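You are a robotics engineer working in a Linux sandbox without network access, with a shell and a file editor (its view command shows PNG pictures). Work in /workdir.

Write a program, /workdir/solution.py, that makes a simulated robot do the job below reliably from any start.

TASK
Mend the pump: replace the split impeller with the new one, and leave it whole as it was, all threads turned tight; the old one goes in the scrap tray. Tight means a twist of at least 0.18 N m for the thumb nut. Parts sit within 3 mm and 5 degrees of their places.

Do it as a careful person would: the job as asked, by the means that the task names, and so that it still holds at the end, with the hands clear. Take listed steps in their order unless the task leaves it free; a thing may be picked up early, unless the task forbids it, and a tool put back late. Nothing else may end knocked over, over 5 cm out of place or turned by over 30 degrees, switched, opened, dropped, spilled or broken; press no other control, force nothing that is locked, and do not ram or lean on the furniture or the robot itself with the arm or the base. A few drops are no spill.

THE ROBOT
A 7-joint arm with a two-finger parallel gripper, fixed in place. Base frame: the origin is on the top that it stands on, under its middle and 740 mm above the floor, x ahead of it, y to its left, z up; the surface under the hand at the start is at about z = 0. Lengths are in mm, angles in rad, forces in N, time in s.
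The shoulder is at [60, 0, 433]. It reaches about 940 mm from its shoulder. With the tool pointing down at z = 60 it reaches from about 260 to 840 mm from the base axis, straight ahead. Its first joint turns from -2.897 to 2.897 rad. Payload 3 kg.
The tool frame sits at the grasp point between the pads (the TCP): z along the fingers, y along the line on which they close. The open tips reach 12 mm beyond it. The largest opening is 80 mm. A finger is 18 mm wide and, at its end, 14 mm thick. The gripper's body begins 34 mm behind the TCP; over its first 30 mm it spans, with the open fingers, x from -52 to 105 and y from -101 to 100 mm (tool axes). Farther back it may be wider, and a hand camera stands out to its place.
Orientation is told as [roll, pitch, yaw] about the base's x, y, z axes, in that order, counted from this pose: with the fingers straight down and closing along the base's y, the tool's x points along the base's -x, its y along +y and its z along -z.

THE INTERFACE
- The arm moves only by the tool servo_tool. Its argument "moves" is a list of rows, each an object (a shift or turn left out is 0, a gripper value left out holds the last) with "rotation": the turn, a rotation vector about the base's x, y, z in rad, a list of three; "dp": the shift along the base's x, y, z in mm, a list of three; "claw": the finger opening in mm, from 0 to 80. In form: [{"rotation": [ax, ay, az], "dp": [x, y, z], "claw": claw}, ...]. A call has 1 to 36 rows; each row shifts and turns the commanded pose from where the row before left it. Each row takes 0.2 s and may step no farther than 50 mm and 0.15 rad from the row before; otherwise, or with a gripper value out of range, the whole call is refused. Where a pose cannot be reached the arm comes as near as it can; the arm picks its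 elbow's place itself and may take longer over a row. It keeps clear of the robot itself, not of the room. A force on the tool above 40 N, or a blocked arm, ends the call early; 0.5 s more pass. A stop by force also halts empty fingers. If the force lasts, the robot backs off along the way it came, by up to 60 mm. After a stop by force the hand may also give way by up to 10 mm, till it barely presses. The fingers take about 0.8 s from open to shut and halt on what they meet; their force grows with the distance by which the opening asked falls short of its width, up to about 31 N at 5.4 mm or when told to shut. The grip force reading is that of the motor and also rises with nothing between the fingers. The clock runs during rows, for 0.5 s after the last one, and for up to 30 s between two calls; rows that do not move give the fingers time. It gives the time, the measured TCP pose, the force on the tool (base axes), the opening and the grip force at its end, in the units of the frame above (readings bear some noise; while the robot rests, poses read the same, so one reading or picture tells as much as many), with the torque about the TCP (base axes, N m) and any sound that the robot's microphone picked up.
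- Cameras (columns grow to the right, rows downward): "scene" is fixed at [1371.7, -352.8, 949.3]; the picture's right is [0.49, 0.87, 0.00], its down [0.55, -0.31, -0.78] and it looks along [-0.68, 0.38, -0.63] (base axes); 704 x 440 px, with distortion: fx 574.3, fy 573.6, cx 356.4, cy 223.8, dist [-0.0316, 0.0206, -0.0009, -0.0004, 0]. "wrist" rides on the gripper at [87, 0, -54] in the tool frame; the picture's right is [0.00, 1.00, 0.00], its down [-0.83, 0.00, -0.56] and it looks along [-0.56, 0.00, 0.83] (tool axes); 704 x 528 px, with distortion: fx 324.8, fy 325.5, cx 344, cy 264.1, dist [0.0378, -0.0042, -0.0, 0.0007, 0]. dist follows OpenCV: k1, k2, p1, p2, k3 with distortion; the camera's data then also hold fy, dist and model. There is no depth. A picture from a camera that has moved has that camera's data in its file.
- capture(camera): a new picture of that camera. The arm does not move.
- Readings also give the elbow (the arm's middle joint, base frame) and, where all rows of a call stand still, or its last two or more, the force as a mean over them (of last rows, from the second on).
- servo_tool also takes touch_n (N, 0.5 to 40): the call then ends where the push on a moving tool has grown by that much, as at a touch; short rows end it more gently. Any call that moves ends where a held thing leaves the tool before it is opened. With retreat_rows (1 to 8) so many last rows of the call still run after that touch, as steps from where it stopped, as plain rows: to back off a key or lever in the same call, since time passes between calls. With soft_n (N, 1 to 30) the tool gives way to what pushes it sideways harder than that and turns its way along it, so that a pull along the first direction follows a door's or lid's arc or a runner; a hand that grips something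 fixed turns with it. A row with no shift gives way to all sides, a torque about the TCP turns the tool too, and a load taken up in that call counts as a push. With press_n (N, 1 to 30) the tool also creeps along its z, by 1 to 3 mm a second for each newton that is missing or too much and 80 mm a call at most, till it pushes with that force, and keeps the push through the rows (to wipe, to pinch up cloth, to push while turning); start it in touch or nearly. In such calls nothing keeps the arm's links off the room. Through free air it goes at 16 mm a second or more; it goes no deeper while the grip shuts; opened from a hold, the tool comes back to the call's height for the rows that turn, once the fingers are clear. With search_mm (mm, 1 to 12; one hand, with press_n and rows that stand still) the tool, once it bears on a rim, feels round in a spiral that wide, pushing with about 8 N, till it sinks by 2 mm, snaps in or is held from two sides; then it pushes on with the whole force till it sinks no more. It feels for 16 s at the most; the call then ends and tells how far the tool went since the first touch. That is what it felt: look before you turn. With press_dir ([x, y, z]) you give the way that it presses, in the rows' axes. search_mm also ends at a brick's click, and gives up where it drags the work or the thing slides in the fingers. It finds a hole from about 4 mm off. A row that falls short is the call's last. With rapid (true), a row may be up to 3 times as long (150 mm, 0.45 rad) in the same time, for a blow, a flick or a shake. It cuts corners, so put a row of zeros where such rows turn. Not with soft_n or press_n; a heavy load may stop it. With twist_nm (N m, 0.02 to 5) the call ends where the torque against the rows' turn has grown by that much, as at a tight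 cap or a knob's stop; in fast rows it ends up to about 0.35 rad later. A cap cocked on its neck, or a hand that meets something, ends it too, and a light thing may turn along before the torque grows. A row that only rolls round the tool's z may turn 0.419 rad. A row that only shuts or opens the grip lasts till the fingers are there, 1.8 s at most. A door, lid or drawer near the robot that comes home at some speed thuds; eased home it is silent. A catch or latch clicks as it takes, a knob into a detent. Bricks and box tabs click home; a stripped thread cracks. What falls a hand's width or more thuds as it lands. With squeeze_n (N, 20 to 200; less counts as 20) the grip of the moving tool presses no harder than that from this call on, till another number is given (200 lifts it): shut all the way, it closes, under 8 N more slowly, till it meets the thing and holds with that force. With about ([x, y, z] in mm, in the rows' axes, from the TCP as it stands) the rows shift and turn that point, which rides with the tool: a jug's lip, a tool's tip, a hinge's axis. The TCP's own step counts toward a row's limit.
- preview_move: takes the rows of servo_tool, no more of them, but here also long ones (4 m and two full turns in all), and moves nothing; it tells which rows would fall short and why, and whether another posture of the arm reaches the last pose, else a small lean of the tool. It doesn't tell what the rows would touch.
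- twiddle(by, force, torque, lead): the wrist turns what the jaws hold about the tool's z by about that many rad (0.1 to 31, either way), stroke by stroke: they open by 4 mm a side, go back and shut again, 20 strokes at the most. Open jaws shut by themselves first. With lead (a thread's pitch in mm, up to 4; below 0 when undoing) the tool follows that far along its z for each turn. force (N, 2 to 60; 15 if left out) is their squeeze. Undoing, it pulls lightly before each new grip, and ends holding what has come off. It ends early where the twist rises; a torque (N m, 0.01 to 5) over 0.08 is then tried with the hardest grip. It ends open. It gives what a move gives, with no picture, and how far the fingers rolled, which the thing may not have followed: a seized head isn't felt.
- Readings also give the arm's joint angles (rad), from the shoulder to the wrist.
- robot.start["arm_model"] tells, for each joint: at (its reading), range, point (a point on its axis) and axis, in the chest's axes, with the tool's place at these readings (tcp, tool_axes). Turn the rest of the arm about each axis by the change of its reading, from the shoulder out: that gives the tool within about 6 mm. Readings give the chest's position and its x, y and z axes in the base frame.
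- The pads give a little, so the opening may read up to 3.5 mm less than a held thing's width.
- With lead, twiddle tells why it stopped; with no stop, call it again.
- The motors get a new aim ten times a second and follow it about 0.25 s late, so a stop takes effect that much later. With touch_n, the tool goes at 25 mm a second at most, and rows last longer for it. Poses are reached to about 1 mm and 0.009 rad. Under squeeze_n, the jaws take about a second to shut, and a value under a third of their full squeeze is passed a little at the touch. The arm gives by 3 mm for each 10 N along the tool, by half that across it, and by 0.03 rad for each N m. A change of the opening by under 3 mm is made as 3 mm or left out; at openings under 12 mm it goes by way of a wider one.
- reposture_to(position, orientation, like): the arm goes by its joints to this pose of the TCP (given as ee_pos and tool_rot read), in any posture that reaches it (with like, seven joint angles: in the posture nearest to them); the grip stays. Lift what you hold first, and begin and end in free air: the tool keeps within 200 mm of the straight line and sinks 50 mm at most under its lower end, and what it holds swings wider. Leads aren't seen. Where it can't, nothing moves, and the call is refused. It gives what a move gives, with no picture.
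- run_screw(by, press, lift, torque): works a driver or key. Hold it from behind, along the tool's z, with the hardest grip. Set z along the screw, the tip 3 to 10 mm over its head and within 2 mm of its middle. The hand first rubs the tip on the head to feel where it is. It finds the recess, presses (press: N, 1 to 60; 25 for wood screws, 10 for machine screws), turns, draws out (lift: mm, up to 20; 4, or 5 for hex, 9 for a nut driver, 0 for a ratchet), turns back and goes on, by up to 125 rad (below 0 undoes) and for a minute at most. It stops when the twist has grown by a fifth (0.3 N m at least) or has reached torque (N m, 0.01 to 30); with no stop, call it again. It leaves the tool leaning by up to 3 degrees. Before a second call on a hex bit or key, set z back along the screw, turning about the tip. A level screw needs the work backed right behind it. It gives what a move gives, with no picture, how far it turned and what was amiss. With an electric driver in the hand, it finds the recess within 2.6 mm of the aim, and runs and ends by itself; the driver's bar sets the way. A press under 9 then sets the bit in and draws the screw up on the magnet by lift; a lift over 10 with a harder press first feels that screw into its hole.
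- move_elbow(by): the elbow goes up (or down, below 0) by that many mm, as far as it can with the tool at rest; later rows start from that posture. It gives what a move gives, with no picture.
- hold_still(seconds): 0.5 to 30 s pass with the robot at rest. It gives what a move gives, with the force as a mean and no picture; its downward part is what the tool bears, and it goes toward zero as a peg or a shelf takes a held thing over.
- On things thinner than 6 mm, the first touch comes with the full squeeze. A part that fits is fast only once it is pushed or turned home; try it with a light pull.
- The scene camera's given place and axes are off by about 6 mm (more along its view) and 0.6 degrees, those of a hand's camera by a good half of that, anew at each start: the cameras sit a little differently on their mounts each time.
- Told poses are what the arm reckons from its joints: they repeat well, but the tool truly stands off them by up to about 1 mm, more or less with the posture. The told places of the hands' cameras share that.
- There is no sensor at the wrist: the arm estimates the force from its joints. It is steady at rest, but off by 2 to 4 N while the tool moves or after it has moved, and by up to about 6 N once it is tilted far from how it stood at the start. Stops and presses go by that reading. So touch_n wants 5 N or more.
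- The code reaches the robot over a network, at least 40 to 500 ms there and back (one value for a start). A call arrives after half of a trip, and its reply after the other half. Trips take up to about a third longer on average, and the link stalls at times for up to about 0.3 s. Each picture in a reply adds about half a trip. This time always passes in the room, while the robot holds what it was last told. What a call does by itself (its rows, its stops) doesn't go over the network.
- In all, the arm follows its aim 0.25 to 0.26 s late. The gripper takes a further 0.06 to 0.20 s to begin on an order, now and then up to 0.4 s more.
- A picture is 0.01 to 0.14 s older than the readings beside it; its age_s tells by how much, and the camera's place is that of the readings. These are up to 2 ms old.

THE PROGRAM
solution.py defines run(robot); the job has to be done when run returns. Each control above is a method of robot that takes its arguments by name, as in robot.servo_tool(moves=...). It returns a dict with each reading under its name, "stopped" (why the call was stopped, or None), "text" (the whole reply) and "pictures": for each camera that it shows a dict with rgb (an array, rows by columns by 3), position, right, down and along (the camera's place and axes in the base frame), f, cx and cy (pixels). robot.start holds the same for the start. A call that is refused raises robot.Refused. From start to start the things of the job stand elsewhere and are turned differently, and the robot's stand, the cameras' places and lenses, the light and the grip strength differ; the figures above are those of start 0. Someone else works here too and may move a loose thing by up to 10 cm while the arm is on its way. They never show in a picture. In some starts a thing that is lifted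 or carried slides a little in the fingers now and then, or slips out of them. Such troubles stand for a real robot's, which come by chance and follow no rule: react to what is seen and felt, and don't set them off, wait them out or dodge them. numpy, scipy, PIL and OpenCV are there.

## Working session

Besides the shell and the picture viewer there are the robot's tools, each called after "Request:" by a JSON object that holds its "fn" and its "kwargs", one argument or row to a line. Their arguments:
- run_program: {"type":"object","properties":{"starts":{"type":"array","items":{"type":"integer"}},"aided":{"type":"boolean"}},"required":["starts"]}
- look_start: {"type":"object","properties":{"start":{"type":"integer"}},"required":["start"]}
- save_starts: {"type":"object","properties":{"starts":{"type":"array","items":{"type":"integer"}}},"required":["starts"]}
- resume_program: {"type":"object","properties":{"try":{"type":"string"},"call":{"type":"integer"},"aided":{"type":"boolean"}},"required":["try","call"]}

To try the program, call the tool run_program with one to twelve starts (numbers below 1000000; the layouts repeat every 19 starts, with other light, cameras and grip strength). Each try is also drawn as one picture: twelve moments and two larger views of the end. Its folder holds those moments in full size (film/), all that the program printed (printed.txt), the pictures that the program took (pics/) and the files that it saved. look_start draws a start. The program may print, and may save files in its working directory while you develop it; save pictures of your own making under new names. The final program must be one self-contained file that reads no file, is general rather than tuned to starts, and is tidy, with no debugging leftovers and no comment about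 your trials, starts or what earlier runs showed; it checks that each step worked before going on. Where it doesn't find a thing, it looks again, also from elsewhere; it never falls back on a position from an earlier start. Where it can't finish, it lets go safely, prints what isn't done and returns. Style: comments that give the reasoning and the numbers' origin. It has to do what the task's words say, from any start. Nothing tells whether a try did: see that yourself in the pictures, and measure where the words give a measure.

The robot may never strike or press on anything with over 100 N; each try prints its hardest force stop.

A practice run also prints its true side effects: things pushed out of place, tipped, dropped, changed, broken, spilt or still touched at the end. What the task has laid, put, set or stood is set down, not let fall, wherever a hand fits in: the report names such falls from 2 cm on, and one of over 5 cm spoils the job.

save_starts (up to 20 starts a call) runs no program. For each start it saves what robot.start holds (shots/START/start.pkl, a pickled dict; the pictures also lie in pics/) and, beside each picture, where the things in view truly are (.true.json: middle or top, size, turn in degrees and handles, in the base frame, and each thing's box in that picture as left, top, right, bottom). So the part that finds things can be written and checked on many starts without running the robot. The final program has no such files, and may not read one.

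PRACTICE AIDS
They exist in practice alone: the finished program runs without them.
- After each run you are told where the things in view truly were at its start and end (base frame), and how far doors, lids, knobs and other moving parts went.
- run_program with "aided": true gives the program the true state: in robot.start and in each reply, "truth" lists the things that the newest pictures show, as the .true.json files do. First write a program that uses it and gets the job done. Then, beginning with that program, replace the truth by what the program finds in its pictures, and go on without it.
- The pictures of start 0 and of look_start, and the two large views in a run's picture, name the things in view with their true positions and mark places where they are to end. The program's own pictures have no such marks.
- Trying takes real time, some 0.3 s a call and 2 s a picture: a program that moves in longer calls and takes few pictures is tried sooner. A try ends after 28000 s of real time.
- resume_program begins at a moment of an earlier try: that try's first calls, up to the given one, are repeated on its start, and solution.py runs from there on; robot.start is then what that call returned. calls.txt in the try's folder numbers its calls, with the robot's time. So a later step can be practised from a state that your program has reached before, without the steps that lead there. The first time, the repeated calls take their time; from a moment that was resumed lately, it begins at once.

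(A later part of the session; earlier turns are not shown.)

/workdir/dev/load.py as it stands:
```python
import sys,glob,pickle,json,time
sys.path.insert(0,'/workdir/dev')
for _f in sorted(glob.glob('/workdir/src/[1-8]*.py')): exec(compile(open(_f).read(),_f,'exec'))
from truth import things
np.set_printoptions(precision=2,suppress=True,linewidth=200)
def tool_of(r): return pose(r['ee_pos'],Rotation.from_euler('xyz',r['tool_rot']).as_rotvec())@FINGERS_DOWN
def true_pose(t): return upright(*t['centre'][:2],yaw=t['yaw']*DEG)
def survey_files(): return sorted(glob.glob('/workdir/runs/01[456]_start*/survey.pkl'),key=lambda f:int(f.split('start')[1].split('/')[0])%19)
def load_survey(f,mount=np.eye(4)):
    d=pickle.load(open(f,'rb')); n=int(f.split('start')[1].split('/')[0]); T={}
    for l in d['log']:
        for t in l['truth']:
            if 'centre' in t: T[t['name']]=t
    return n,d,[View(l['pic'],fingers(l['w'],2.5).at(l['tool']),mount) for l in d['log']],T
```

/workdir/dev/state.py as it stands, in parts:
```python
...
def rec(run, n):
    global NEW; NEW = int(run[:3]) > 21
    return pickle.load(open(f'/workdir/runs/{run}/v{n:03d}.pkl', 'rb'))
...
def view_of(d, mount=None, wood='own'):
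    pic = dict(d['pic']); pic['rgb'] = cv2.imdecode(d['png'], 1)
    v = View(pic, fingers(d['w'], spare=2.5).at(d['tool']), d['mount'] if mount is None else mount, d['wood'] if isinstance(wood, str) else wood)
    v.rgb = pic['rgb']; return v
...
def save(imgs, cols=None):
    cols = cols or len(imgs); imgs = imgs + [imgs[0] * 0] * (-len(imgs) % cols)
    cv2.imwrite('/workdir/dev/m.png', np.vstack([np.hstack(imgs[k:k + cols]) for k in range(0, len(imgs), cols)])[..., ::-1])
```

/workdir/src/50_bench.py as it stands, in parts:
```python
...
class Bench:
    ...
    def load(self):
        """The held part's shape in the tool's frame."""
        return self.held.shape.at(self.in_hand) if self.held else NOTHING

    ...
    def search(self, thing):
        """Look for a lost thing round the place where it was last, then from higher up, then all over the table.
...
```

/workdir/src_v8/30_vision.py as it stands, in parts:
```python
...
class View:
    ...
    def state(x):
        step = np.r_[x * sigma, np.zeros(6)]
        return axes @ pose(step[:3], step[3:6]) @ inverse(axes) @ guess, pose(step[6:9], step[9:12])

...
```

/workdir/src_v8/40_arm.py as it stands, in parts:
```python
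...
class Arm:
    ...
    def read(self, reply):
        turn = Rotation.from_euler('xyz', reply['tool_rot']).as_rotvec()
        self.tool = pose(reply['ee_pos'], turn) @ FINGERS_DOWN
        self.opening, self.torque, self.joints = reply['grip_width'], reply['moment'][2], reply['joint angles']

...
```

```bash
cd /workdir && L=$(grep -n "TEST DROP" runs/047_start238/log.txt | head -1 | cut -d: -f1); sed -n "$((L-10)),$((L+95))p" runs/047_start238/log.txt | grep -v "~fit" | cut -c1-200
```

```text
    match(inlet cover) -> [665.3 150.8  69.8] yaw -20.3 tilt 3.0
    IN HAND [-0.9  0.6 20.3] change [-0.9 -0.   0.1] [ 0.  -3.1  0.4]
    is_clear(.) -> False
    choose_goal(.) -> [460. -85.   0.] yaw -40.0 tilt 0.0
    carry(inlet cover, [460. -85.   0.] yaw -40.0 tilt 0.0, 70) call 116 t 294.5
      >117  11 [-81.9 -94.    9.9]  -> [583.7, 55.5, 100.7] [0.003, 0.019, 0.85] w 24.6 F [1.6, 0.7, 0.3] Mz -0.05 q3 -0.44 q5 0.668 q7 -1.206
      >118  1 [0. 0. 0.]  -> [583.7, 55.5, 100.7] [0.003, 0.019, 0.85] w 30.7 F [1.7, 0.7, 1.0] Mz -0.05 q3 -0.438 q5 0.668 q7 -1.206
      >119  4 [0. 0. 0.]  -> [583.7, 55.5, 100.7] [0.003, 0.019, 0.85] w 0.0 F [1.7, 0.6, 1.0] Mz -0.05 q3 -0.438 q5 0.668 q7 -1.206
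      TEST DROP inlet cover at [583.7  55.5 100.7]
      !! TROUBLE test drop
back_off(inlet cover) call 119 t 301.7
  >120  14 [ 1.   0.9 70. ] {'touch_n': 20} -> [584.6, 56.7, 169.8] [0.003, 0.019, 0.85] w 0.0 F [0.7, 1.5, 0.3] Mz -0.01 q3 -0.569 q5 0.518 q7 -1.1
search(inlet cover) call 120 t 305.1
  >121  24 [ 0.4 -1.7 10.2]  -> [585.0, 54.3, 181.2] [-0.002, -0.004, -1.44] w 0.0 F [0.7, 0.7, 0.3] Mz -0.06 q3 -0.963 q5 0.923 q7 0.927
  LOOK 22 (call 122) T: inlet cover [582.0, 62.0] z [26.0, 47.0] yaw -28.0 tilt 0
  >123  18 [ 0.   0.7 -1.2]  -> [584.7, 56.2, 178.9] [0.002, 0.007, 0.103] w 0.0 F [1.0, 1.1, 0.8] Mz 0.06 q3 -0.724 q5 0.667 q7 -0.456
  LOOK 23 (call 124) T: inlet cover [582.0, 62.0] z [26.0, 47.0] yaw -28.0 tilt 0
  >125  18 [ 0.3 -1.2  1.1]  -> [584.8, 54.9, 180.6] [0.003, -0.005, 1.672] w 0.0 F [0.7, 0.7, 0.2] Mz 0.15 q3 -0.424 q5 0.377 q7 -1.834
  LOOK 24 (call 126) T: inlet cover [582.0, 62.0] z [26.0, 47.0] yaw -28.0 tilt 0
  >127  18 [ 0.2  0.1 -0.6]  -> [585.0, 54.8, 179.8] [-0.006, 0.002, -3.077] w 0.0 F [0.5, 0.1, 1.6] Mz 0.1 q3 -0.147 q5 0.134 q7 -3.201
  LOOK 25 (call 128) T: inlet cover [582.0, 62.0] z [26.0, 47.0] yaw -28.0 tilt 0
  SPOT inlet cover views 4 fallen True -> True [581.9  62.   31.8] yaw 62.0 tilt 179.5 cpu 13.2 | T [582.0, 62.0, 37.0] yaw -28.0 tilt 0
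  match(thumb nut) -> [500.5   5.   -0.2] yaw 20.0 tilt 0.0
  match(thumb nut) -> [404.6   4.   -0.1] yaw -180.0 tilt 0.0
  match(scrap tray) -> [770.4  22.8   0.8] yaw 161.6 tilt 0.0
take_off(inlet cover) call 128 t 324.9
take_off(pump chamber) call 128 t 324.9
  pick(pump chamber, ()) call 128 t 324.9
    reach(pump chamber, .) call 128 t 324.9
      choose_grasp(pump chamber) -> [ 0.  0. 22.] yaw 20.0 tilt 180.0 w 52
      >129  1 [0. 0. 0.]  -> [585.0, 54.7, 179.8] [-0.006, 0.002, -3.077] w 69.3 F [0.5, 0.0, 1.6] Mz 0.11 q3 -0.147 q5 0.134 q7 -3.201
      >130  11 [-84.9  89.8 -42.8]  -> [499.8, 144.0, 137.1] [0.0, -0.002, -2.796] w 69.3 F [1.1, 1.4, 0.4] Mz 0.12 q3 -0.059 q5 0.089 q7 -3.236
      LOOK 26 (call 131) T: split impeller [500.0, 145.0] z [73.0, 95.0] yaw 0.0 tilt 0
      >132  3 [  0.3   0.5 -15.1]  -> [500.5, 145.0, 122.0] [0.0, -0.002, -2.796] w 69.3 F [1.6, 1.4, 0.4] Mz 0.17 q3 -0.049 q5 0.091 q7 -3.236
      >133  3 [-0.4 -0.5  0. ]  -> [500.2, 144.3, 122.0] [0.007, 0.004, -2.787] w 69.3 F [1.3, 1.1, 0.7] Mz 0.17 q3 -0.058 q5 0.08 q7 -3.234
      >134  8 [ -0.1   0.2 -30. ] {'touch_n': 12} -> [499.9, 144.3, 92.5] [0.0, -0.004, -2.796] w 69.3 F [1.2, 1.8, 1.3] Mz 0.07 q3 -0.028 q5 0.086 q7 -3.234
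      LOOK 27 (call 135) T: split impeller [500.0, 145.0] z [73.0, 95.0] yaw 0.0 tilt 0
      >136  3 [ 0.2  0.2 -0.5]  -> [499.9, 144.2, 92.4] [-0.005, 0.005, -2.787] w 69.3 F [1.4, 1.3, 1.0] Mz 0.07 q3 -0.017 q5 0.087 q7 -3.248
    >137  1 [0. 0. 0.]  -> [499.9, 144.2, 92.4] [-0.005, 0.005, -2.787] w 34.2 F [1.4, 1.4, 1.2] Mz 0.07 q3 -0.016 q5 0.087 q7 -3.248
    !! TROUBLE the pump chamber is not between the fingers
back_off(pump chamber) call 137 t 351.4
  >138  1 [0. 0. 0.]  -> [500.3, 144.2, 91.9] [-0.005, 0.005, -2.787] w 69.3 F [1.7, 1.2, 1.2] Mz 0.05 q3 -0.016 q5 0.086 q7 -3.248
  >139  14 [-0.2 -0.4 70. ] {'touch_n': 20} -> [500.1, 144.5, 161.9] [-0.005, 0.005, -2.787] w 69.3 F [0.4, 0.3, -0.3] Mz 0.1 q3 -0.061 q5 0.08 q7 -3.239
search(pump chamber) call 139 t 356.1
  >140  7 [-0.1  0.5 18.1]  -> [500.3, 145.2, 179.7] [0.002, 0.0, -2.871] w 69.3 F [0.7, 0.3, 0.6] Mz 0.11 q3 -0.086 q5 0.058 q7 -3.135
  LOOK 28 (call 141) T: split impeller [500.0, 144.0] z [73.0, 95.0] yaw 0.0 tilt 0
  >142  18 [-0.3 -0.2  0.3]  -> [500.1, 144.5, 180.5] [-0.002, -0.005, 1.889] w 69.3 F [0.4, 1.3, 1.0] Mz 0.06 q3 -0.33 q5 0.262 q7 -1.763
  LOOK 29 (call 143) T: split impeller [500.0, 144.0] z [73.0, 95.0] yaw 0.0 tilt 0
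  >144  18 [-0.1  0.5 -0.5]  -> [500.2, 144.9, 180.3] [0.004, 0.004, 0.318] w 69.3 F [1.1, 0.6, -0.2] Mz 0.07 q3 -0.635 q5 0.511 q7 -0.368
  LOOK 30 (call 145) T: split impeller [500.0, 144.0] z [73.0, 95.0] yaw 0.0 tilt 0
  >146  18 [-0.2  0.1 -0.3]  -> [500.6, 144.8, 179.9] [-0.003, 0.0, -1.234] w 69.3 F [0.2, 1.5, 0.8] Mz -0.05 q3 -0.904 q5 0.794 q7 0.991
  LOOK 31 (call 147) T: split impeller [500.0, 144.0] z [73.0, 95.0] yaw 0.0 tilt 0
  SPOT pump chamber views 4 fallen True -> False  cpu 27.1 | T [588.0, 59.0, 13.0] yaw -28.0 tilt 0
  >148  12 [ -0.6   0.2 200.1]  -> [500.0, 145.6, 379.3] [-0.003, 0.0, -1.232] w 69.3 F [0.3, 0.6, -0.2] Mz -0.06 q3 -2.019 q5 0.466 q7 1.199
  LOOK 32 (call 149) T: split impeller [500.0, 144.0] z [73.0, 95.0] yaw 0.0 tilt 0
  >150  18 [ 0.  -0.6  0.7]  -> [499.7, 144.6, 379.9] [0.005, 0.002, 0.316] w 69.3 F [0.0, 0.5, 0.1] Mz 0.0 q3 -2.175 q5 0.342 q7 -0.258
  LOOK 33 (call 151) T: split impeller [500.0, 144.0] z [73.0, 95.0] yaw 0.0 tilt 0
  >152  18 [0.3 0.4 0.1]  -> [499.5, 144.7, 380.4] [0.0, -0.004, 1.894] w 69.3 F [0.4, 0.3, 0.7] Mz 0.21 q3 -2.197 q5 0.328 q7 -1.826
  LOOK 34 (call 153) T: split impeller [500.0, 144.0] z [73.0, 95.0] yaw 0.0 tilt 0
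  >154  18 [ 0.5  0.3 -0.4]  -> [499.5, 144.7, 380.5] [-0.002, -0.002, -2.866] w 69.3 F [1.0, 0.6, 0.4] Mz 0.0 q3 -2.203 q5 0.319 q7 -3.342
  LOOK 35 (call 155) T: split impeller [500.0, 144.0] z [73.0, 95.0] yaw 0.0 tilt 0
  SPOT pump chamber views 4 fallen True -> False  cpu 34.6 | T [588.0, 59.0, 13.0] yaw -28.0 tilt 0
  >156  24 [ 0.5  0.3 -0.5]  -> [499.6, 145.0, 380.0] [0.004, 0.001, 1.105] w 69.3 F [-0.1, 0.1, 0.8] Mz 0.02 q3 -1.887 q5 0.707 q7 -1.318
  >157 reposture_to 0 [0. 0. 0.] {'position': [np.float64(500.0), np.float64(145.0), np.float64(380.0)], 'orientation': [0, 0, np.float64(1.103337598365104)], 'like': [np.float64(0.318337598365104), 0
  >158  27 [ 215.1 -104.8 -199.5]  -> [714.8, 40.1, 180.6] [0.005, 0.002, -3.124] w 69.3 F [0.9, 0.9, 1.0] Mz -0.08 q3 -0.035 q5 0.026 q7 -3.112
  LOOK 36 (call 159) T: scrap tray [770.0, 21.0] z [0.0, 30.0] yaw 162.0 tilt 0
  >160  18 [ 0.2 -0.1 -0.6]  -> [714.4, 40.2, 180.5] [0.002, -0.002, 1.632] w 69.3 F [1.6, 1.1, 0.7] Mz 0.16 q3 -0.323 q5 0.318 q7 -1.768
  LOOK 37 (call 161) T: scrap tray [770.0, 21.0] z [0.0, 30.0] yaw 162.0 tilt 0
  >162  18 [ 0.6 -0.2 -0.5]  -> [714.6, 40.1, 179.7] [0.0, 0.003, 0.059] w 69.3 F [0.7, 0.5, 1.3] Mz 0.16 q3 -0.604 q5 0.599 q7 -0.356
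  LOOK 38 (call 163) T: scrap tray [770.0, 21.0] z [0.0, 30.0] yaw 162.0 tilt 0
  >164  18 [ 0.4 -0.1  0.3]  -> [714.8, 40.4, 179.6] [-0.004, 0.0, -1.489] w 69.3 F [0.7, -0.4, 1.1] Mz -0.04 q3 -0.841 q5 0.85 q7 1.065
  LOOK 39 (call 165) T: scrap tray [770.0, 21.0] z [0.0, 30.0] yaw 162.0 tilt 0
  SPOT pump chamber views 4 fallen True -> False  cpu 22.1 | T [588.0, 59.0, 13.0] yaw -28.0 tilt 0
  >166  19 [-164.8  209.6  200.4]  -> [550.3, 249.2, 380.0] [0.004, 0.0, -1.077] w 69.3 F [0.8, 0.7, 0.5] Mz 0.06 q3 -1.363 q5 0.311 q7 1.325
  LOOK 40 (call 167) T: pump leaflet [502.0, 430.0] z [0.0, 265.0] yaw -3.0 tilt 0
  >168  18 [-0.3  0.8  0. ]  -> [549.5, 250.4, 380.3] [-0.002, -0.003, 0.468] w 69.3 F [1.2, -0.5, 0.0] Mz 0.13 q3 -1.119 q5 0.145 q7 -0.098
  LOOK 41 (call 169) T: pump leaflet [502.0, 430.0] z [0.0, 265.0] yaw -3.0 tilt 0
  >170  18 [ 0.5 -0.4 -0.3]  -> [550.0, 250.2, 380.2] [0.0, 0.0, 2.04] w 69.3 F [0.7, 0.4, 0.6] Mz 0.01 q3 -0.892 q5 0.094 q7 -1.635
  LOOK 42 (call 171) T: pump leaflet [502.0, 430.0] z [0.0, 265.0] yaw -3.0 tilt 0
  >172  18 [ 0.  -0.2 -0.2]  -> [550.2, 250.7, 379.6] [0.0, 0.002, -2.711] w 69.3 F [1.1, 0.0, 0.4] Mz -0.07 q3 -0.808 q5 0.08 q7 -3.157
  LOOK 43 (call 173) T: pump leaflet [502.0, 430.0] z [0.0, 265.0] yaw -3.0 tilt 0
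  SPOT pump chamber views 4 fallen True -> False  cpu 28.8 | T [588.0, 59.0, 13.0] yaw -28.0 tilt 0
  >174  20 [ 179.8 -215.7 -199.6]  -> [730.0, 34.6, 179.6] [-0.002, 0.0, -3.131] w 69.3 F [0.6, 1.2, 0.5] Mz 0.04 q3 -0.658 q5 0.663 q7 -3.482
  LOOK 44 (call 175) T: scrap tray [770.0, 21.0] z [0.0, 30.0] yaw 162.0 tilt 0
  >176  18 [0.  0.4 0.4]  -> [730.3, 34.7, 180.4] [0.005, 0.002, 1.621] w 69.3 F [-0.4, 0.8, 0.3] Mz 0.0 q3 -0.894 q5 0.906 q7 -2.061
  LOOK 45 (call 177) T: scrap tray [770.0, 21.0] z [0.0, 30.0] yaw 162.0 tilt 0
  >178  18 [-0.3  0.3 -0.4]  -> [729.8, 35.2, 179.9] [-0.002, -0.002, 0.054] w 69.3 F [0.8, 0.2, 0.5] Mz 0.18 q3 -1.051 q5 1.087 q7 -0.562
  LOOK 46 (call 179) T: scrap tray [770.0, 21.0] z [0.0, 30.0] yaw 162.0 tilt 0
  >180  18 [ 0.2 -0.2  0.1]  -> [729.8, 35.1, 179.8] [-0.005, -0.004, -1.501] w 69.3 F [0.6, 0.0, 0.3] Mz -0.07 q3 -1.162 q5 1.208 q7 0.96
  LOOK 47 (call 181) T: scrap tray [770.0, 21.0] z [0.0, 30.0] yaw 162.0 tilt 0
  SPOT pump chamber views 4 fallen True -> False  cpu 22.2 | T [588.0, 59.0, 13.0] yaw -28.0 tilt 0
  >182  17 [-179.8  -85.1  200.2]  -> [549.9, -50.0, 380.6] [0.003, 0.0, -1.646] w 69.3 F [2.1, 1.1, -0.2] Mz 0.14 q3 -1.784 q5 0.967 q7 0.857
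  LOOK 48 (call 183) T: inlet cover [582.0, 62.0] z [26.0, 47.0] yaw -28.0 tilt 0
  >184  18 [ 0.1  0.  -0.6]  -> [550.2, -50.9, 380.0] [0.002, 0.003, -0.105] w 69.3 F [1.2, 0.9, 0.5] Mz 0.06 q3 -1.775 q5 0.693 q7 -0.508
  LOOK 49 (call 185) T: split impeller [500.0, 144.0] z [73.0, 95.0] yaw 0.0 tilt 0
  >186  18 [-0.2  0.9  0. ]  -> [550.5, -49.1, 379.8] [0.002, 0.003, 1.466] w 69.3 F [0.9, 0.8, -1.1] Mz 0.15 q3 -1.902 q5 0.361 q7 -1.836
```

```bash
cd /workdir && L=$(grep -n "take_off(inlet cover)" runs/047_start238/log.txt | head -1 | cut -d: -f1); sed -n "$((L)),$((L+34))p" runs/047_start238/log.txt | cut -c1-220; cat > dev/t238.py <<'EOF'
exec(open('/workdir/dev/state.py').read())
run='047_start238'
imgs=[]
for n in (19,20,21,22,26,27):
    d=rec(run,n); v=view_of(d); imgs.append(cv2.resize(v.rgb,None,fx=.8,fy=.8))
    print(n,[(t['name'],t['centre'],t.get('foot_top_z'),t['yaw'],t.get('tilt')) for t in d['truth'] if t['name'] in('pump chamber','inlet cover') and 'centre' in t])
save(imgs,3)
EOF
python3 dev/t238.py
```

```text
take_off(inlet cover) call 101 t 262.7
  pick(inlet cover, ()) call 101 t 262.7
    reach(inlet cover, .) call 101 t 262.7
      choose_grasp(inlet cover) -> [ 0.  0. 20.] yaw -105.0 tilt 180.0 w 26.5
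      >102  1 [0. 0. 0.]  -> [405.6, 5.3, 75.9] [0.0, 0.002, 1.88] w 42.6 F [0.8, 0.5, 0.3] Mz 0.01 q3 0.117 q5 0.536 q7 -2.292
      >103  13 [ 94.1 139.4  85.5]  -> [499.9, 144.5, 161.1] [0.002, -0.005, 1.304] w 42.6 F [1.5, 0.5, 0.2] Mz 0.12 q3 -0.375 q5 0.396 q7 -1.278
      LOOK 17 (call 104) T: inlet cover [500.0, 145.0] z [96.0, 117.0] yaw 0.0 tilt 0
      ~fit 0.83 moved [ 0.1 -0.1 -0.4] [ 0.  0. -0.]
      >105  3 [ -0.1   0.1 -15.1]  -> [499.9, 144.6, 146.4] [-0.004, 0.004, 1.311] w 42.6 F [1.4, 0.9, 0.4] Mz 0.04 q3 -0.346 q5 0.419 q7 -1.295
      >106  8 [ -0.1   0.  -30.4] {'touch_n': 12} -> [499.9, 144.3, 116.1] [0.005, 0.0, 1.31] w 42.6 F [0.9, 0.0, 0.9] Mz -0.01 q3 -0.258 q5 0.485 q7 -1.351
      LOOK 18 (call 107) T: inlet cover [500.0, 145.0] z [96.0, 117.0] yaw 0.0 tilt 0
      ~fit 0.76 moved [ 0.3 -0.1  0. ] [-0. -0. -0.]
      >108  3 [ 0.2  0.2 -0.1]  -> [499.9, 144.2, 116.2] [0.005, 0.0, 1.31] w 42.6 F [0.9, 0.1, 0.8] Mz 0.0 q3 -0.258 q5 0.485 q7 -1.351
    >109  1 [0. 0. 0.]  -> [500.4, 144.2, 116.1] [-0.004, -0.004, 1.304] w 24.6 F [0.8, -0.2, 3.4] Mz -0.06 q3 -0.251 q5 0.494 q7 -1.353
    >110  7 [ 0.   0.  24.5] {'touch_n': 16} -> [499.6, 144.4, 140.4] [-0.004, -0.002, 1.305] w 24.6 F [1.5, 0.0, -0.3] Mz -0.18 q3 -0.312 q5 0.433 q7 -1.304
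  park(inlet cover) call 110 t 275.7
    choose_goal(.) -> [335. 185.   0.] yaw 20.0 tilt 0.0
    carry(inlet cover, [335. 185.   0.] yaw 20.0 tilt 0.0, 70) call 110 t 275.7
      >111  19 [-164.2   40.5  -50.3]  -> [336.1, 184.5, 89.8] [-0.003, -0.005, 1.655] w 24.6 F [1.1, 0.9, -0.9] Mz 0.08 q3 0.138 q5 0.506 q7 -1.466
      LOOK 19 (call 112) T: inlet cover [336.0, 185.0] z [69.0, 91.0] yaw 20.0 tilt 0
      ~fit 0.56 moved [-0.2  0.5  0.3] [-0.2 -0.   0.2]
      ~fit 0.37 moved [-0.   0.2 -0. ] [0.3 0.  0.1]
      ~fit 0.34 moved [-0.1  3.8 -1.3] [3.2 0.3 0.3]
      ~fit 0.32 moved [-0.4 -0.1 -0.2] [-1.7 -0.1 -0.5]
      ~fit 0.22 moved [-0.6  3.4 -3.1] [ 2.3  0.2 -3.2]
      ~fit 0.53 moved [-0.7  3.5  0.8] [6.7 0.5 0.9]
      ~fit 0.38 moved [-0.2  1.2  0.5] [ 1.2  0.1 -2. ]
      ~fit 0.28 moved [-0.6  5.4 -3.3] [4.  0.3 0.6]
      ~fit 0.29 moved [-0.2 -1.5  0.9] [ 0.1  0.  -1.2]
      ~fit 0.40 moved [-0.8  2.3 -0.7] [-0.9 -0.1  0. ]
      ~fit 0.37 moved [-0.6  1.9 -0.4] [-2.  -0.2  1.4]
      ~fit 0.41 moved [-0.8  2.3 -0.7] [-0.9 -0.1 -0.7]
      ~fit 0.36 moved [-0.3  2.9 -1. ] [-1.3 -0.1  3.4]
    match(inlet cover) -> [335.5 185.2  70. ] yaw 20.3 tilt 0.1
    ~fit 0.55 moved [ 0.  0. -0.] [-0.  -0.  -0.1]
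19 [('pump chamber', [342.0, 188.0, 57.0], [43.0, 70.0], 20.0, 0), ('inlet cover', [336.0, 185.0, 80.0], [69.0, 91.0], 20.0, 0)]
20 [('pump chamber', [613.0, 10.0, 57.0], [42.0, 71.0], 0.0, 2), ('inlet cover', [606.0, 9.0, 80.0], [68.0, 92.0], 0.0, 2)]
21 [('pump chamber', [672.0, 149.0, 57.0], [43.0, 71.0], -20.0, 2), ('inlet cover', [665.0, 150.0, 80.0], [69.0, 92.0], -20.0, 2)]
22 [('pump chamber', [588.0, 59.0, 13.0], [0.0, 26.0], -28.0, 0), ('inlet cover', [582.0, 62.0, 37.0], [26.0, 47.0], -28.0, 0)]
26 [('pump chamber', [588.0, 59.0, 13.0], [0.0, 26.0], -28.0, 0), ('inlet cover', [582.0, 62.0, 37.0], [26.0, 47.0], -28.0, 0)]
27 [('pump chamber', [588.0, 59.0, 13.0], [0.0, 26.0], -28.0, 0), ('inlet cover', [582.0, 62.0, 37.0], [26.0, 47.0], -28.0, 0)]
```

View /workdir/dev/m.png

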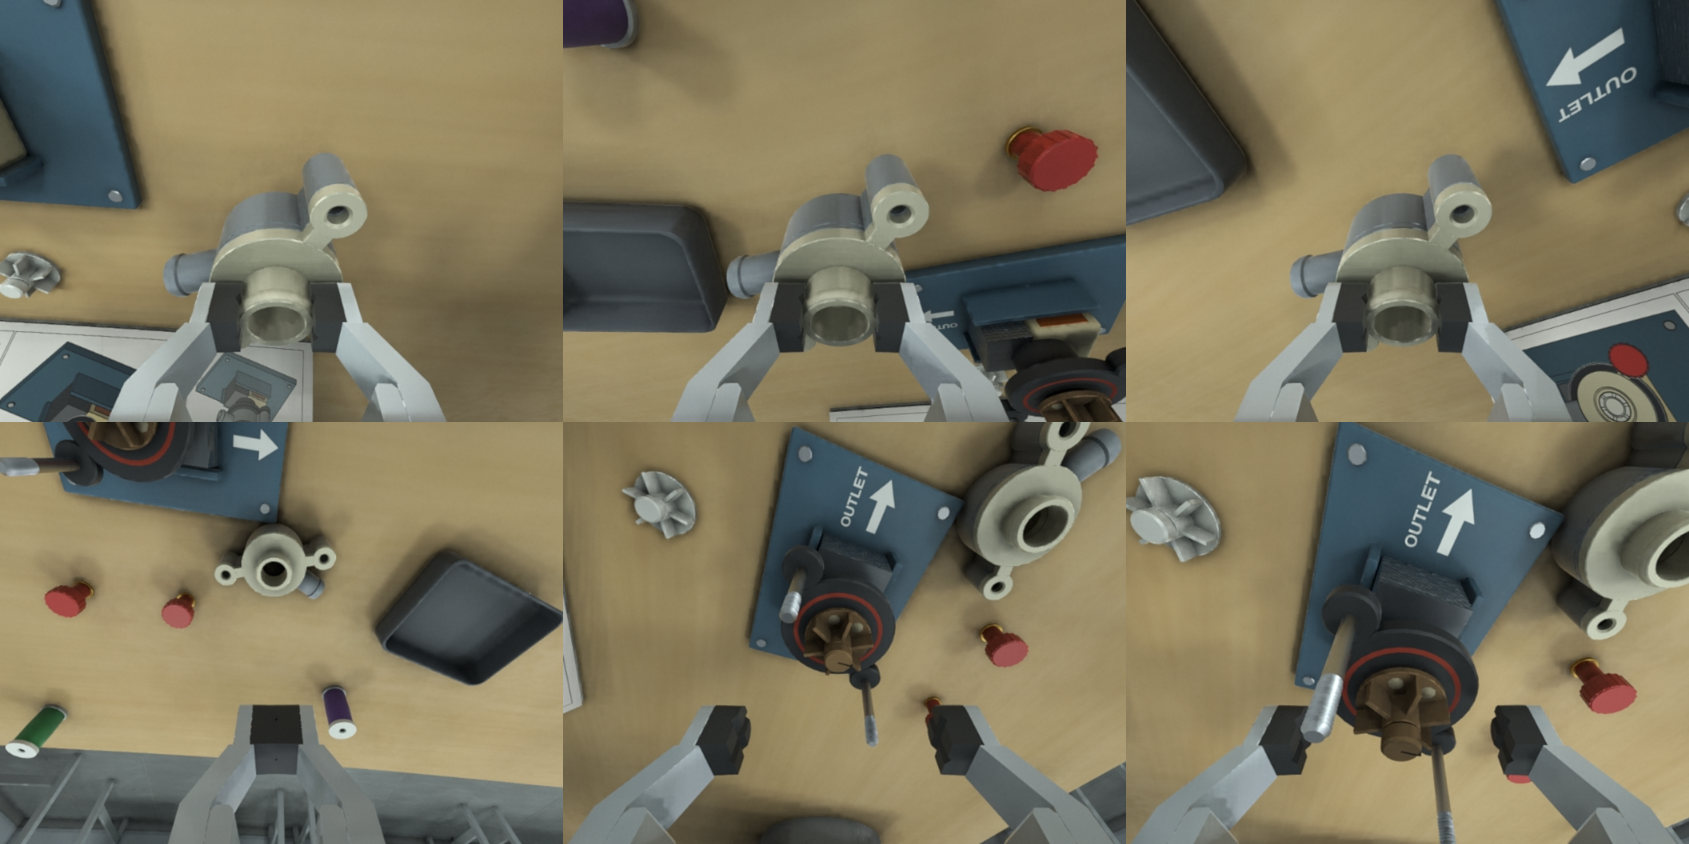

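```bash
cd /workdir && cat dev/mkresume.py; cat > dev/stackq.py <<'EOF'
import glob,pickle,re
n=0
for log in sorted(glob.glob('/workdir/runs/*/log.txt')):
    s=open(log).read()
    m=re.search(r'park\(inlet cover\).*?LOOK (\d+)',s,re.S)
    if not m: continue
    try: d=pickle.load(open(log.replace('log.txt','v%03d.pkl'%int(m[1])),'rb'))
    except Exception: continue
    n+=1
    T=[t for t in d.get('truth') or [] if t['name']=='pump chamber' and 'centre' in t]
    if T and abs(T[0]['centre'][2]-83)>1.5: print(log,T[0]['centre'])
    if 'chamber is not between' in s or 'chamber cannot be found' in s: print('  ',log)
print(n)
EOF
python3 dev/stackq.py; ls runs | wc -l; sed -n 100,114p runs/047_start238/calls.txt | cut -c1-200; grep -c . runs/047_start238/calls.txt
```

```text
"""mkresume.py run n 'statements' : solution.py that restores the state of LOOK n and runs statements with job."""
import sys, zlib, base64, re
exec(open('/workdir/dev/state.py').read())
run_, n = sys.argv[1], int(sys.argv[2]); job = job_at(run_, n)
st = dict(mount=job.mount, wood=job.wood, pump=job.pump, leaflet=job.leaflet, bare=job.bare, top=job.top, crowding=job.crowding.astype(np.float32), fixed=job.fixed.astype(np.float32), in_hand=job.in_hand)
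st = dict(st=st, things=[(t.pose, t.lost) for t in job.things], held=job.things.index(job.held) if job.held else None)
blob = base64.b64encode(zlib.compress(pickle.dumps(st))).decode()
src = ''.join(open(f).read() for f in sorted(glob.glob('/workdir/src/*.py')))
src += f'''
import zlib, base64
def _run(robot):
    job = Job(robot); d = pickle.loads(zlib.decompress(base64.b64decode({blob!r})))
    job.__dict__.update(d['st'])
    for t, (p, l) in zip(job.things, d['things']): t.pose, t.lost = p, l
    job.held = None if d['held'] is None else job.things[d['held']]
    if job.held: job.width = job.held.head[1]
    exec({sys.argv[3]!r}, globals(), dict(job=job, arm=job.arm, robot=robot))
'''
open('/workdir/solution.py', 'w').write(src)
print(re.search(rf'LOOK {n} \(call (\d+)\)', open(f'/workdir/runs/{run_}/log.txt').read()).group(0), len(src))
   /workdir/runs/024_start25/log.txt
   /workdir/runs/034_start1004/log.txt
/workdir/runs/046_start228/log.txt [559.0, 143.0, 118.0]
/workdir/runs/047_start238/log.txt [342.0, 188.0, 57.0]
   /workdir/runs/047_start238/log.txt
113
192
100 262.7 s servo_tool
101 262.8 s capture
102 263.9 s servo_tool
103 267.2 s servo_tool
104 267.3 s capture
105 268.7 s servo_tool
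106 270.9 s servo_tool
107 271.0 s capture
108 272.4 s servo_tool
109 273.6 s servo_tool
110 275.7 s servo_tool
111 280.7 s servo_tool
112 280.9 s capture
113 289.9 s servo_tool
114 290.0 s capture
323
```

```bash
cd /workdir && L=$(grep -n "TEST DROP" runs/047_start246/log.txt | head -1 | cut -d: -f1); sed -n "$((L-3)),\$p" runs/047_start246/log.txt | grep -v "~fit" | grep -v "LOOK" | grep -v "  >[0-9]*  18 " | cut -c1-190 | head -70
```

```text
      >131  6 [-14.  -45.9  20. ]  -> [436.8, 99.4, 162.6] [0.005, 0.003, 0.653] w 50.0 F [-0.3, 0.1, -2.2] Mz 0.1 q3 -0.103 q5 0.105 q7 -0.471
      >132  1 [0. 0. 0.]  -> [436.8, 99.4, 162.6] [0.005, 0.003, 0.653] w 56.0 F [-0.2, 0.2, -1.7] Mz 0.1 q3 -0.103 q5 0.105 q7 -0.471
      >133  4 [0. 0. 0.]  -> [436.2, 98.9, 162.5] [0.005, 0.003, 0.653] w 0.0 F [0.0, -0.5, -0.8] Mz 0.11 q3 -0.103 q5 0.105 q7 -0.473
      TEST DROP pump chamber at [436.2  98.9 162.5]
      !! TROUBLE test drop
back_off(pump chamber) call 133 t 316.9
  >134  4 [ 0.1 -0.  17.5] {'touch_n': 20} -> [436.9, 98.6, 180.0] [0.003, 0.003, 0.653] w 0.0 F [-1.7, -0.5, 0.4] Mz -0.1 q3 -0.124 q5 0.07 q7 -0.449
search(pump chamber) call 134 t 318.3
  >135  21 [-1.9  1.4  0. ]  -> [435.4, 100.0, 180.5] [0.005, 0.002, -1.29] w 0.0 F [-0.5, -0.7, -1.4] Mz -0.04 q3 -0.367 q5 0.19 q7 1.414
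  SPOT pump chamber views 4 fallen True -> True [418.2 -50.5  26. ] yaw -79.3 tilt 89.9 cpu 33.6 | T [430.0, -52.0, 30.0] yaw -79.0 tilt 90
  match(thumb nut) -> None
  SPOT thumb nut views 4 fallen False -> False  cpu 0.2 | T [422.0, -95.0, 12.0] yaw 154.0 tilt 79 | T [550.0, 0.0, 16.0] yaw -121.0 tilt 0
  SPOT thumb nut views 4 fallen True -> False  cpu 8.0 | T [422.0, -95.0, 12.0] yaw 154.0 tilt 79 | T [550.0, 0.0, 16.0] yaw -121.0 tilt 0
  match(thumb nut) -> [551.4   0.8  -0.2] yaw -120.0 tilt 0.0
  match(inlet cover) -> [294.7 236.3  -0.3] yaw 20.0 tilt 0.0
take_off(pump chamber) call 142 t 337.0
throw_out(split impeller) call 142 t 337.0
  pick(split impeller, ()) call 142 t 337.0
    reach(split impeller, .) call 142 t 337.0
      choose_grasp(split impeller) -> [ 0.   0.  26.6] yaw 30.0 tilt 180.0 w 14
      >143  1 [0. 0. 0.]  -> [434.8, 100.2, 180.6] [0.0, 0.0, -2.925] w 31.0 F [-0.4, 2.0, -0.5] Mz -0.12 q3 0.232 q5 -0.11 q7 -3.018
      >144  9 [ 15.8  44.3 -35.6]  -> [451.0, 144.4, 144.7] [0.003, 0.0, -2.625] w 31.0 F [0.7, -0.6, 0.8] Mz -0.1 q3 0.204 q5 -0.307 q7 -3.077
      >146  3 [  0.1   0.8 -15.4]  -> [451.3, 145.3, 129.6] [0.004, 0.0, -2.616] w 31.0 F [1.9, -0.3, -0.4] Mz -0.06 q3 0.166 q5 -0.349 q7 -3.049
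      >147  8 [ -0.2  -0.1 -30.3] {'touch_n': 12} -> [451.2, 145.8, 99.3] [-0.005, -0.002, -2.615] w 31.0 F [0.2, -0.3, -1.0] Mz 0.14 q3 0.093 q5 -0.337 q7 -3.061
      >149  3 [ 0.3 -0.6  0.2]  -> [451.7, 144.9, 99.4] [0.004, 0.0, -2.615] w 31.0 F [0.2, 0.9, -0.3] Mz -0.02 q3 0.073 q5 -0.346 q7 -3.049
    >150  1 [0. 0. 0.]  -> [451.6, 145.2, 99.5] [0.004, 0.0, -2.615] w 13.1 F [-0.8, 2.3, -0.1] Mz -0.01 q3 0.073 q5 -0.344 q7 -3.051
    >151  5 [ 0.   0.  19.4] {'touch_n': 16} -> [451.9, 144.9, 119.1] [0.004, 0.0, -2.615] w 13.1 F [0.1, 1.1, -2.3] Mz 0.0 q3 0.12 q5 -0.328 q7 -3.067
  scrap(split impeller) call 151 t 378.3
    choose_goal(.) -> [612.  218.1   6.6] yaw 0.0 tilt 0.0
    carry(split impeller, [612.  218.1   6.6] yaw 0.0 tilt 0.0, 70) call 151 t 378.3
      >152  20 [160.2  73.2 -16. ]  -> [611.5, 217.7, 103.3] [0.004, 0.0, -2.615] w 13.1 F [-0.2, 1.4, -0.4] Mz 0.03 q3 0.192 q5 -0.293 q7 -3.091
    match(split impeller) -> [610.6 217.1  76.8] yaw -1.2 tilt 1.3
    IN HAND [-1.5 -0.1 26.5] change [-1.3  0.1 -0. ] [0.  0.  1.7]
    match(scrap tray) -> [608.3 216.4   2.6] yaw 123.0 tilt 0.0
    is_clear(.) -> True
    set_down(split impeller, .) call 153 t 383.5
      choose_goal(.) -> [612.  218.1   6.6] yaw -0.0 tilt 0.0
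      >154  7 [  1.7   1.2 -56.2]  -> [613.4, 219.1, 46.8] [0.003, 0.0, -2.594] w 13.1 F [1.6, -0.7, 0.1] Mz -0.07 q3 0.148 q5 -0.307 q7 -3.101
      >155  7 [ -0.2  -0.2 -15.2] {'touch_n': 12} -> [613.8, 219.0, 31.1] [0.004, 0.0, -2.585] w 13.1 F [1.6, -1.2, 1.4] Mz 0.09 q3 0.143 q5 -0.319 q7 -3.101
      let_go(split impeller) call 155 t 389.9
        >156  2 [0. 0. 1.]  -> [613.5, 218.8, 32.1] [0.004, 0.0, -2.585] w 31.1 F [1.5, -1.3, 2.0] Mz 0.0 q3 0.143 q5 -0.319 q7 -3.101
        >157  4 [-0.1  0.2 45. ]  -> [613.3, 219.5, 77.2] [0.004, 0.0, -2.585] w 31.1 F [0.4, -0.4, -1.1] Mz -0.06 q3 0.18 q5 -0.314 q7 -3.105
      match(split impeller) -> [614.7 219.5   6.4] yaw -0.1 tilt 0.0
    match(scrap tray) -> [611.  213.4   2.6] yaw 123.0 tilt 0.0
put_on(new impeller) call 158 t 392.5
  pick(new impeller, [6]) call 158 t 392.5
    reach(new impeller, .) call 158 t 392.5
      choose_grasp(new impeller) -> [ 0.   0.  26.6] yaw -30.0 tilt 180.0 w 14
      >159  1 [0. 0. 0.]  -> [613.3, 219.5, 77.1] [0.004, 0.0, -2.585] w 31.1 F [0.4, -0.3, -1.1] Mz -0.06 q3 0.18 q5 -0.314 q7 -3.105
      >160  12 [  30.7 -174.9   -5.3]  -> [643.7, 44.0, 72.6] [-0.004, -0.004, 2.906] w 31.1 F [-0.3, 0.7, 1.0] Mz -0.04 q3 0.033 q5 -0.051 q7 -2.798
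      match(new impeller) -> [643.8  43.2   0.1] yaw 16.4 tilt 0.0
      >162  3 [  0.1  -0.8 -15.9]  -> [643.9, 42.8, 56.5] [0.001, 0.005, 2.906] w 31.1 F [-0.5, -0.9, 1.0] Mz -0.15 q3 0.024 q5 -0.061 q7 -2.789
      >163  8 [ -0.1   0.4 -29.8] {'touch_n': 12} -> [644.0, 43.3, 26.2] [0.004, 0.004, 2.899] w 31.1 F [-1.8, -0.8, 1.7] Mz 0.07 q3 0.024 q5 -0.07 q7 -2.773
      match(new impeller) -> [642.4  43.2   0.1] yaw 16.4 tilt 0.0
      >165  3 [-1.6 -0.1  0.5]  -> [642.7, 43.4, 27.3] [-0.003, -0.003, 2.908] w 31.1 F [-1.6, 0.7, 1.0] Mz 0.16 q3 0.033 q5 -0.07 q7 -2.787
      >166  3 [-0.3 -0.2 -0.6]  -> [642.0, 42.6, 26.2] [-0.003, -0.003, 2.908] w 31.1 F [0.0, 0.7, 1.5] Mz 0.22 q3 0.033 q5 -0.07 q7 -2.787
      >167  3 [0.4 0.6 0.5]  -> [642.8, 43.3, 27.1] [0.001, 0.004, 2.899] w 31.1 F [-1.1, 0.5, 1.2] Mz -0.02 q3 0.024 q5 -0.07 q7 -2.773
    >168  1 [0. 0. 0.]  -> [642.8, 43.4, 27.1] [0.001, 0.004, 2.899] w 13.0 F [-1.0, 0.6, 1.5] Mz -0.02 q3 0.024 q5 -0.07 q7 -2.773
    >169  3 [-0.  0. 10.] {'touch_n': 16} -> [642.6, 43.4, 37.2] [0.001, 0.004, 2.899] w 13.0 F [0.7, -0.3, -1.9] Mz -0.07 q3 0.028 q5 -0.073 q7 -2.772
  choose_goal(([6])) -> [451.5 145.2  72.9] yaw 60.2 tilt 0.0
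  seat(new impeller, [ 0.  0. 73.] yaw 60.0 tilt 0.0) call 169 t 409.2
    offer(new impeller, [ 0.  0. 73.] yaw 60.0 tilt 0.0) call 169 t 409.2
      carry(new impeller, [451.5 145.2  72.9] yaw 60.2 tilt 0.0, 25.40) call 169 t 409.2
        >170  25 [-191.   102.3   88.2]  -> [452.3, 145.3, 125.1] [0.002, 0.005, -2.623] w 13.0 F [0.8, -2.2, -1.4] Mz -0.07 q3 0.138 q5 -0.325 q7 -3.063
      match(new impeller) -> [451.8 144.7  97.3] yaw 59.2 tilt 1.3
      IN HAND [-0.4  0.3 27.7] change [0.1 0.1 0.6] [0.  0.  0.2]
      >172  3 [-0.9  0.3 -7.1]  -> [450.9, 145.5, 118.1] [0.002, 0.005, -2.614] w 13.0 F [0.1, 0.4, 1.5] Mz -0.08 q3 0.12 q5 -0.342 q7 -3.056
    >173  8 [  0.5   0.1 -19. ] {'touch_n': 14} -> [451.7, 145.5, 112.0] [0.002, 0.005, -2.614] w 13.0 F [1.4, -1.6, -1.5] Mz -0.12 q3 0.108 q5 -0.356 q7 -3.044 ## stopped in row 6: the forc
    >174  5 [0. 0. 0.] {'press_n': 8, 'search_mm': 3} -> [450.4, 144.6, 100.3] [0.002, 0.007, -2.594] w 13.0 F [-4.2, 7.6, 8.9] Mz 0.0 q3 0.098 q5 -0.44 q7 -3.0
    >175  1 [0.  0.  2.4]  -> [450.4, 144.5, 100.4] [-0.004, 0.009, -2.59] w 13.0 F [-1.7, 8.2, 1.7] Mz -0.05 q3 0.108 q5 -0.44 q7 -3.009
```

```bash
cd /workdir && cat > dev/t238b.py <<'EOF'
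exec(open('/workdir/dev/state.py').read())
run='046_start228'
for n in range(19,26):
    d=rec(run,n)
    print(n,[(t['name'],t['centre'],t.get('foot_top_z'),t['yaw'],t.get('tilt')) for t in d['truth'] if t['name'] in('pump chamber','inlet cover') and 'centre' in t])
EOF
python3 dev/t238b.py; for r in 024_start25 034_start1004; do echo == $r; L=$(grep -n "chamber is not between\|chamber cannot be found" runs/$r/log.txt | head -1 | cut -d: -f1); sed -n "$((L-12)),$((L+2))p" runs/$r/log.txt | grep -v "~fit" | cut -c1-190; done; grep -n "park(inlet cover)" runs/046_start228/log.txt; cat runs/046_start228/printed.txt
```

```text
19 [('pump chamber', [557.0, 145.0, 83.0], [70.0, 96.0], 0.0, 0), ('inlet cover', [550.0, 145.0, 107.0], [96.0, 117.0], 0.0, 0)]
20 [('pump chamber', [557.0, 145.0, 83.0], [70.0, 96.0], 0.0, 0), ('inlet cover', [550.0, 145.0, 107.0], [96.0, 117.0], 0.0, 0)]
21 [('pump chamber', [559.0, 143.0, 118.0], [88.0, 147.0], 1.0, 17), ('inlet cover', [655.0, 10.0, 81.0], [69.0, 92.0], -20.0, 2)]
22 [('pump chamber', [559.0, 143.0, 118.0], [88.0, 147.0], 1.0, 17), ('inlet cover', [654.0, 9.0, 11.0], [0.0, 21.0], -20.0, 0)]
23 [('pump chamber', [557.0, 144.0, 83.0], [70.0, 96.0], 0.0, 0), ('inlet cover', [654.0, 9.0, 11.0], [0.0, 21.0], -20.0, 0)]
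24 [('pump chamber', [557.0, 144.0, 83.0], [70.0, 96.0], 0.0, 0), ('inlet cover', [654.0, 9.0, 11.0], [0.0, 21.0], -20.0, 0)]
25 [('pump chamber', [390.0, 209.0, 84.0], [70.0, 97.0], 40.0, 0), ('inlet cover', [654.0, 9.0, 11.0], [0.0, 21.0], -20.0, 0)]
== 024_start25
      choose_grasp(pump chamber) -> [ 0.  0. 22.] yaw 20.0 tilt 180.0 w 52
      >122  1 [0. 0. 0.]  -> [649.3, 5.2, 64.2] [0.016, 0.005, 3.026] w 68.6 F [0.2, -0.3, -0.4] Mz -0.01 q3 -0.112 q7 -3.126
      >123  12 [-98.5 138.4  72.6]  -> [551.2, 143.1, 137.4] [-0.002, -0.002, -2.803] w 68.6 F [0.5, -1.1, 0.5] Mz -0.07 q3 -0.019 q7 -3.218
      LOOK 21 (call 124) T: split impeller [550.0, 145.0] z [73.0, 95.0] yaw 0.0 tilt 0
      >125  3 [ -0.2   0.6 -15.7]  -> [551.0, 144.2, 121.7] [-0.002, -0.002, -2.803] w 68.6 F [-0.2, 0.3, 0.6] Mz 0.05 q3 -0.014 q7 -3.215
      >126  8 [  0.   -0.5 -30. ] {'touch_n': 12} -> [551.5, 143.5, 90.9] [0.005, 0.003, -2.803] w 68.6 F [-0.2, 0.2, 0.4] Mz -0.05 q3 -0.014 q7 -3.203
      LOOK 22 (call 127) T: split impeller [550.0, 145.0] z [73.0, 95.0] yaw 0.0 tilt 0
      >128  3 [-0.2  0.4  1.2]  -> [551.2, 144.0, 92.1] [-0.002, -0.002, -2.803] w 68.6 F [-0.8, -0.3, 0.6] Mz -0.09 q3 -0.005 q7 -3.208
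    >129  1 [0. 0. 0.]  -> [551.2, 144.0, 92.1] [-0.007, 0.003, -2.806] w 50.6 F [0.0, -1.0, 0.9] Mz -0.06 q3 0.002 q7 -3.211
    >130  13 [ 0.   0.  50.5] {'touch_n': 16} -> [550.4, 143.5, 114.3] [-0.004, 0.0, -2.808] w 0.0 F [0.5, -0.5, -0.4] Mz -0.15 q3 -0.021 q7 -3.229 ## stopped in row 6: the held thing left t
    !! TROUBLE the pump chamber is not between the fingers
back_off(pump chamber) call 130 t 307.3
  >131  1 [0. 0. 0.]  -> [550.7, 143.5, 114.1] [-0.004, 0.0, -2.808] w 69.2 F [0.3, -1.1, 0.3] Mz -0.1 q3 -0.021 q7 -3.227
== 034_start1004
      >121  1 [0. 0. 0.]  -> [649.8, -45.1, 63.7] [0.005, 0.01, 1.314] w 68.6 F [0.8, -0.3, -0.5] Mz 0.05 q3 -0.204 q7 -1.62
      >122  12 [-99.  140.2  73.3]  -> [550.8, 94.8, 136.8] [-0.002, -0.004, 0.785] w 68.6 F [0.8, -0.7, 0.8] Mz 0.0 q3 -0.33 q7 -0.915
      LOOK 22 (call 123)
      >124  3 [  0.1   0.2 -14.9]  -> [551.2, 95.5, 122.0] [-0.002, 0.0, 0.785] w 68.6 F [0.4, -1.3, -0.7] Mz 0.06 q3 -0.3 q7 -0.929
      >125  3 [-0.3 -0.5 -0.1]  -> [551.2, 95.6, 122.0] [-0.002, 0.0, 0.785] w 68.6 F [0.6, -1.1, -0.9] Mz 0.06 q3 -0.3 q7 -0.929
      >126  3 [-0.3 -0.6 -0.1]  -> [550.9, 94.4, 121.8] [0.007, 0.0, 0.794] w 68.6 F [0.4, -0.4, -0.3] Mz 0.05 q3 -0.293 q7 -0.942
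      >127  8 [ -0.    0.6 -29.9] {'touch_n': 12} -> [550.8, 95.1, 92.3] [0.0, 0.0, 0.785] w 68.6 F [0.3, 0.7, 0.9] Mz 0.02 q3 -0.241 q7 -0.96
      LOOK 23 (call 128)
      >129  3 [ 0.1 -0.1 -0.4]  -> [550.7, 95.1, 92.4] [0.0, 0.0, 0.785] w 68.6 F [0.3, 0.7, 0.8] Mz 0.03 q3 -0.241 q7 -0.96
    >130  1 [0. 0. 0.]  -> [550.8, 94.8, 92.1] [0.0, 0.0, 0.792] w 34.1 F [0.6, 0.0, -0.5] Mz 0.05 q3 -0.258 q7 -0.993
    !! TROUBLE the pump chamber is not between the fingers
back_off(pump chamber) call 130 t 311.2
  >131  1 [0. 0. 0.]  -> [550.8, 94.8, 92.1] [0.0, 0.0, 0.792] w 69.0 F [0.7, 0.0, -0.5] Mz 0.06 q3 -0.258 q7 -0.993
199:  park(inlet cover) call 116 t 297.6
TEST DROP thumb nut [454. 136. 172.]
Trying again, because test drop.
Trying again, because the pump chamber cannot be made out in the hand.
A thumb nut is tight, at 0.37 N m.
A thumb nut is tight, at 0.46 N m.
The pump is mended.
```

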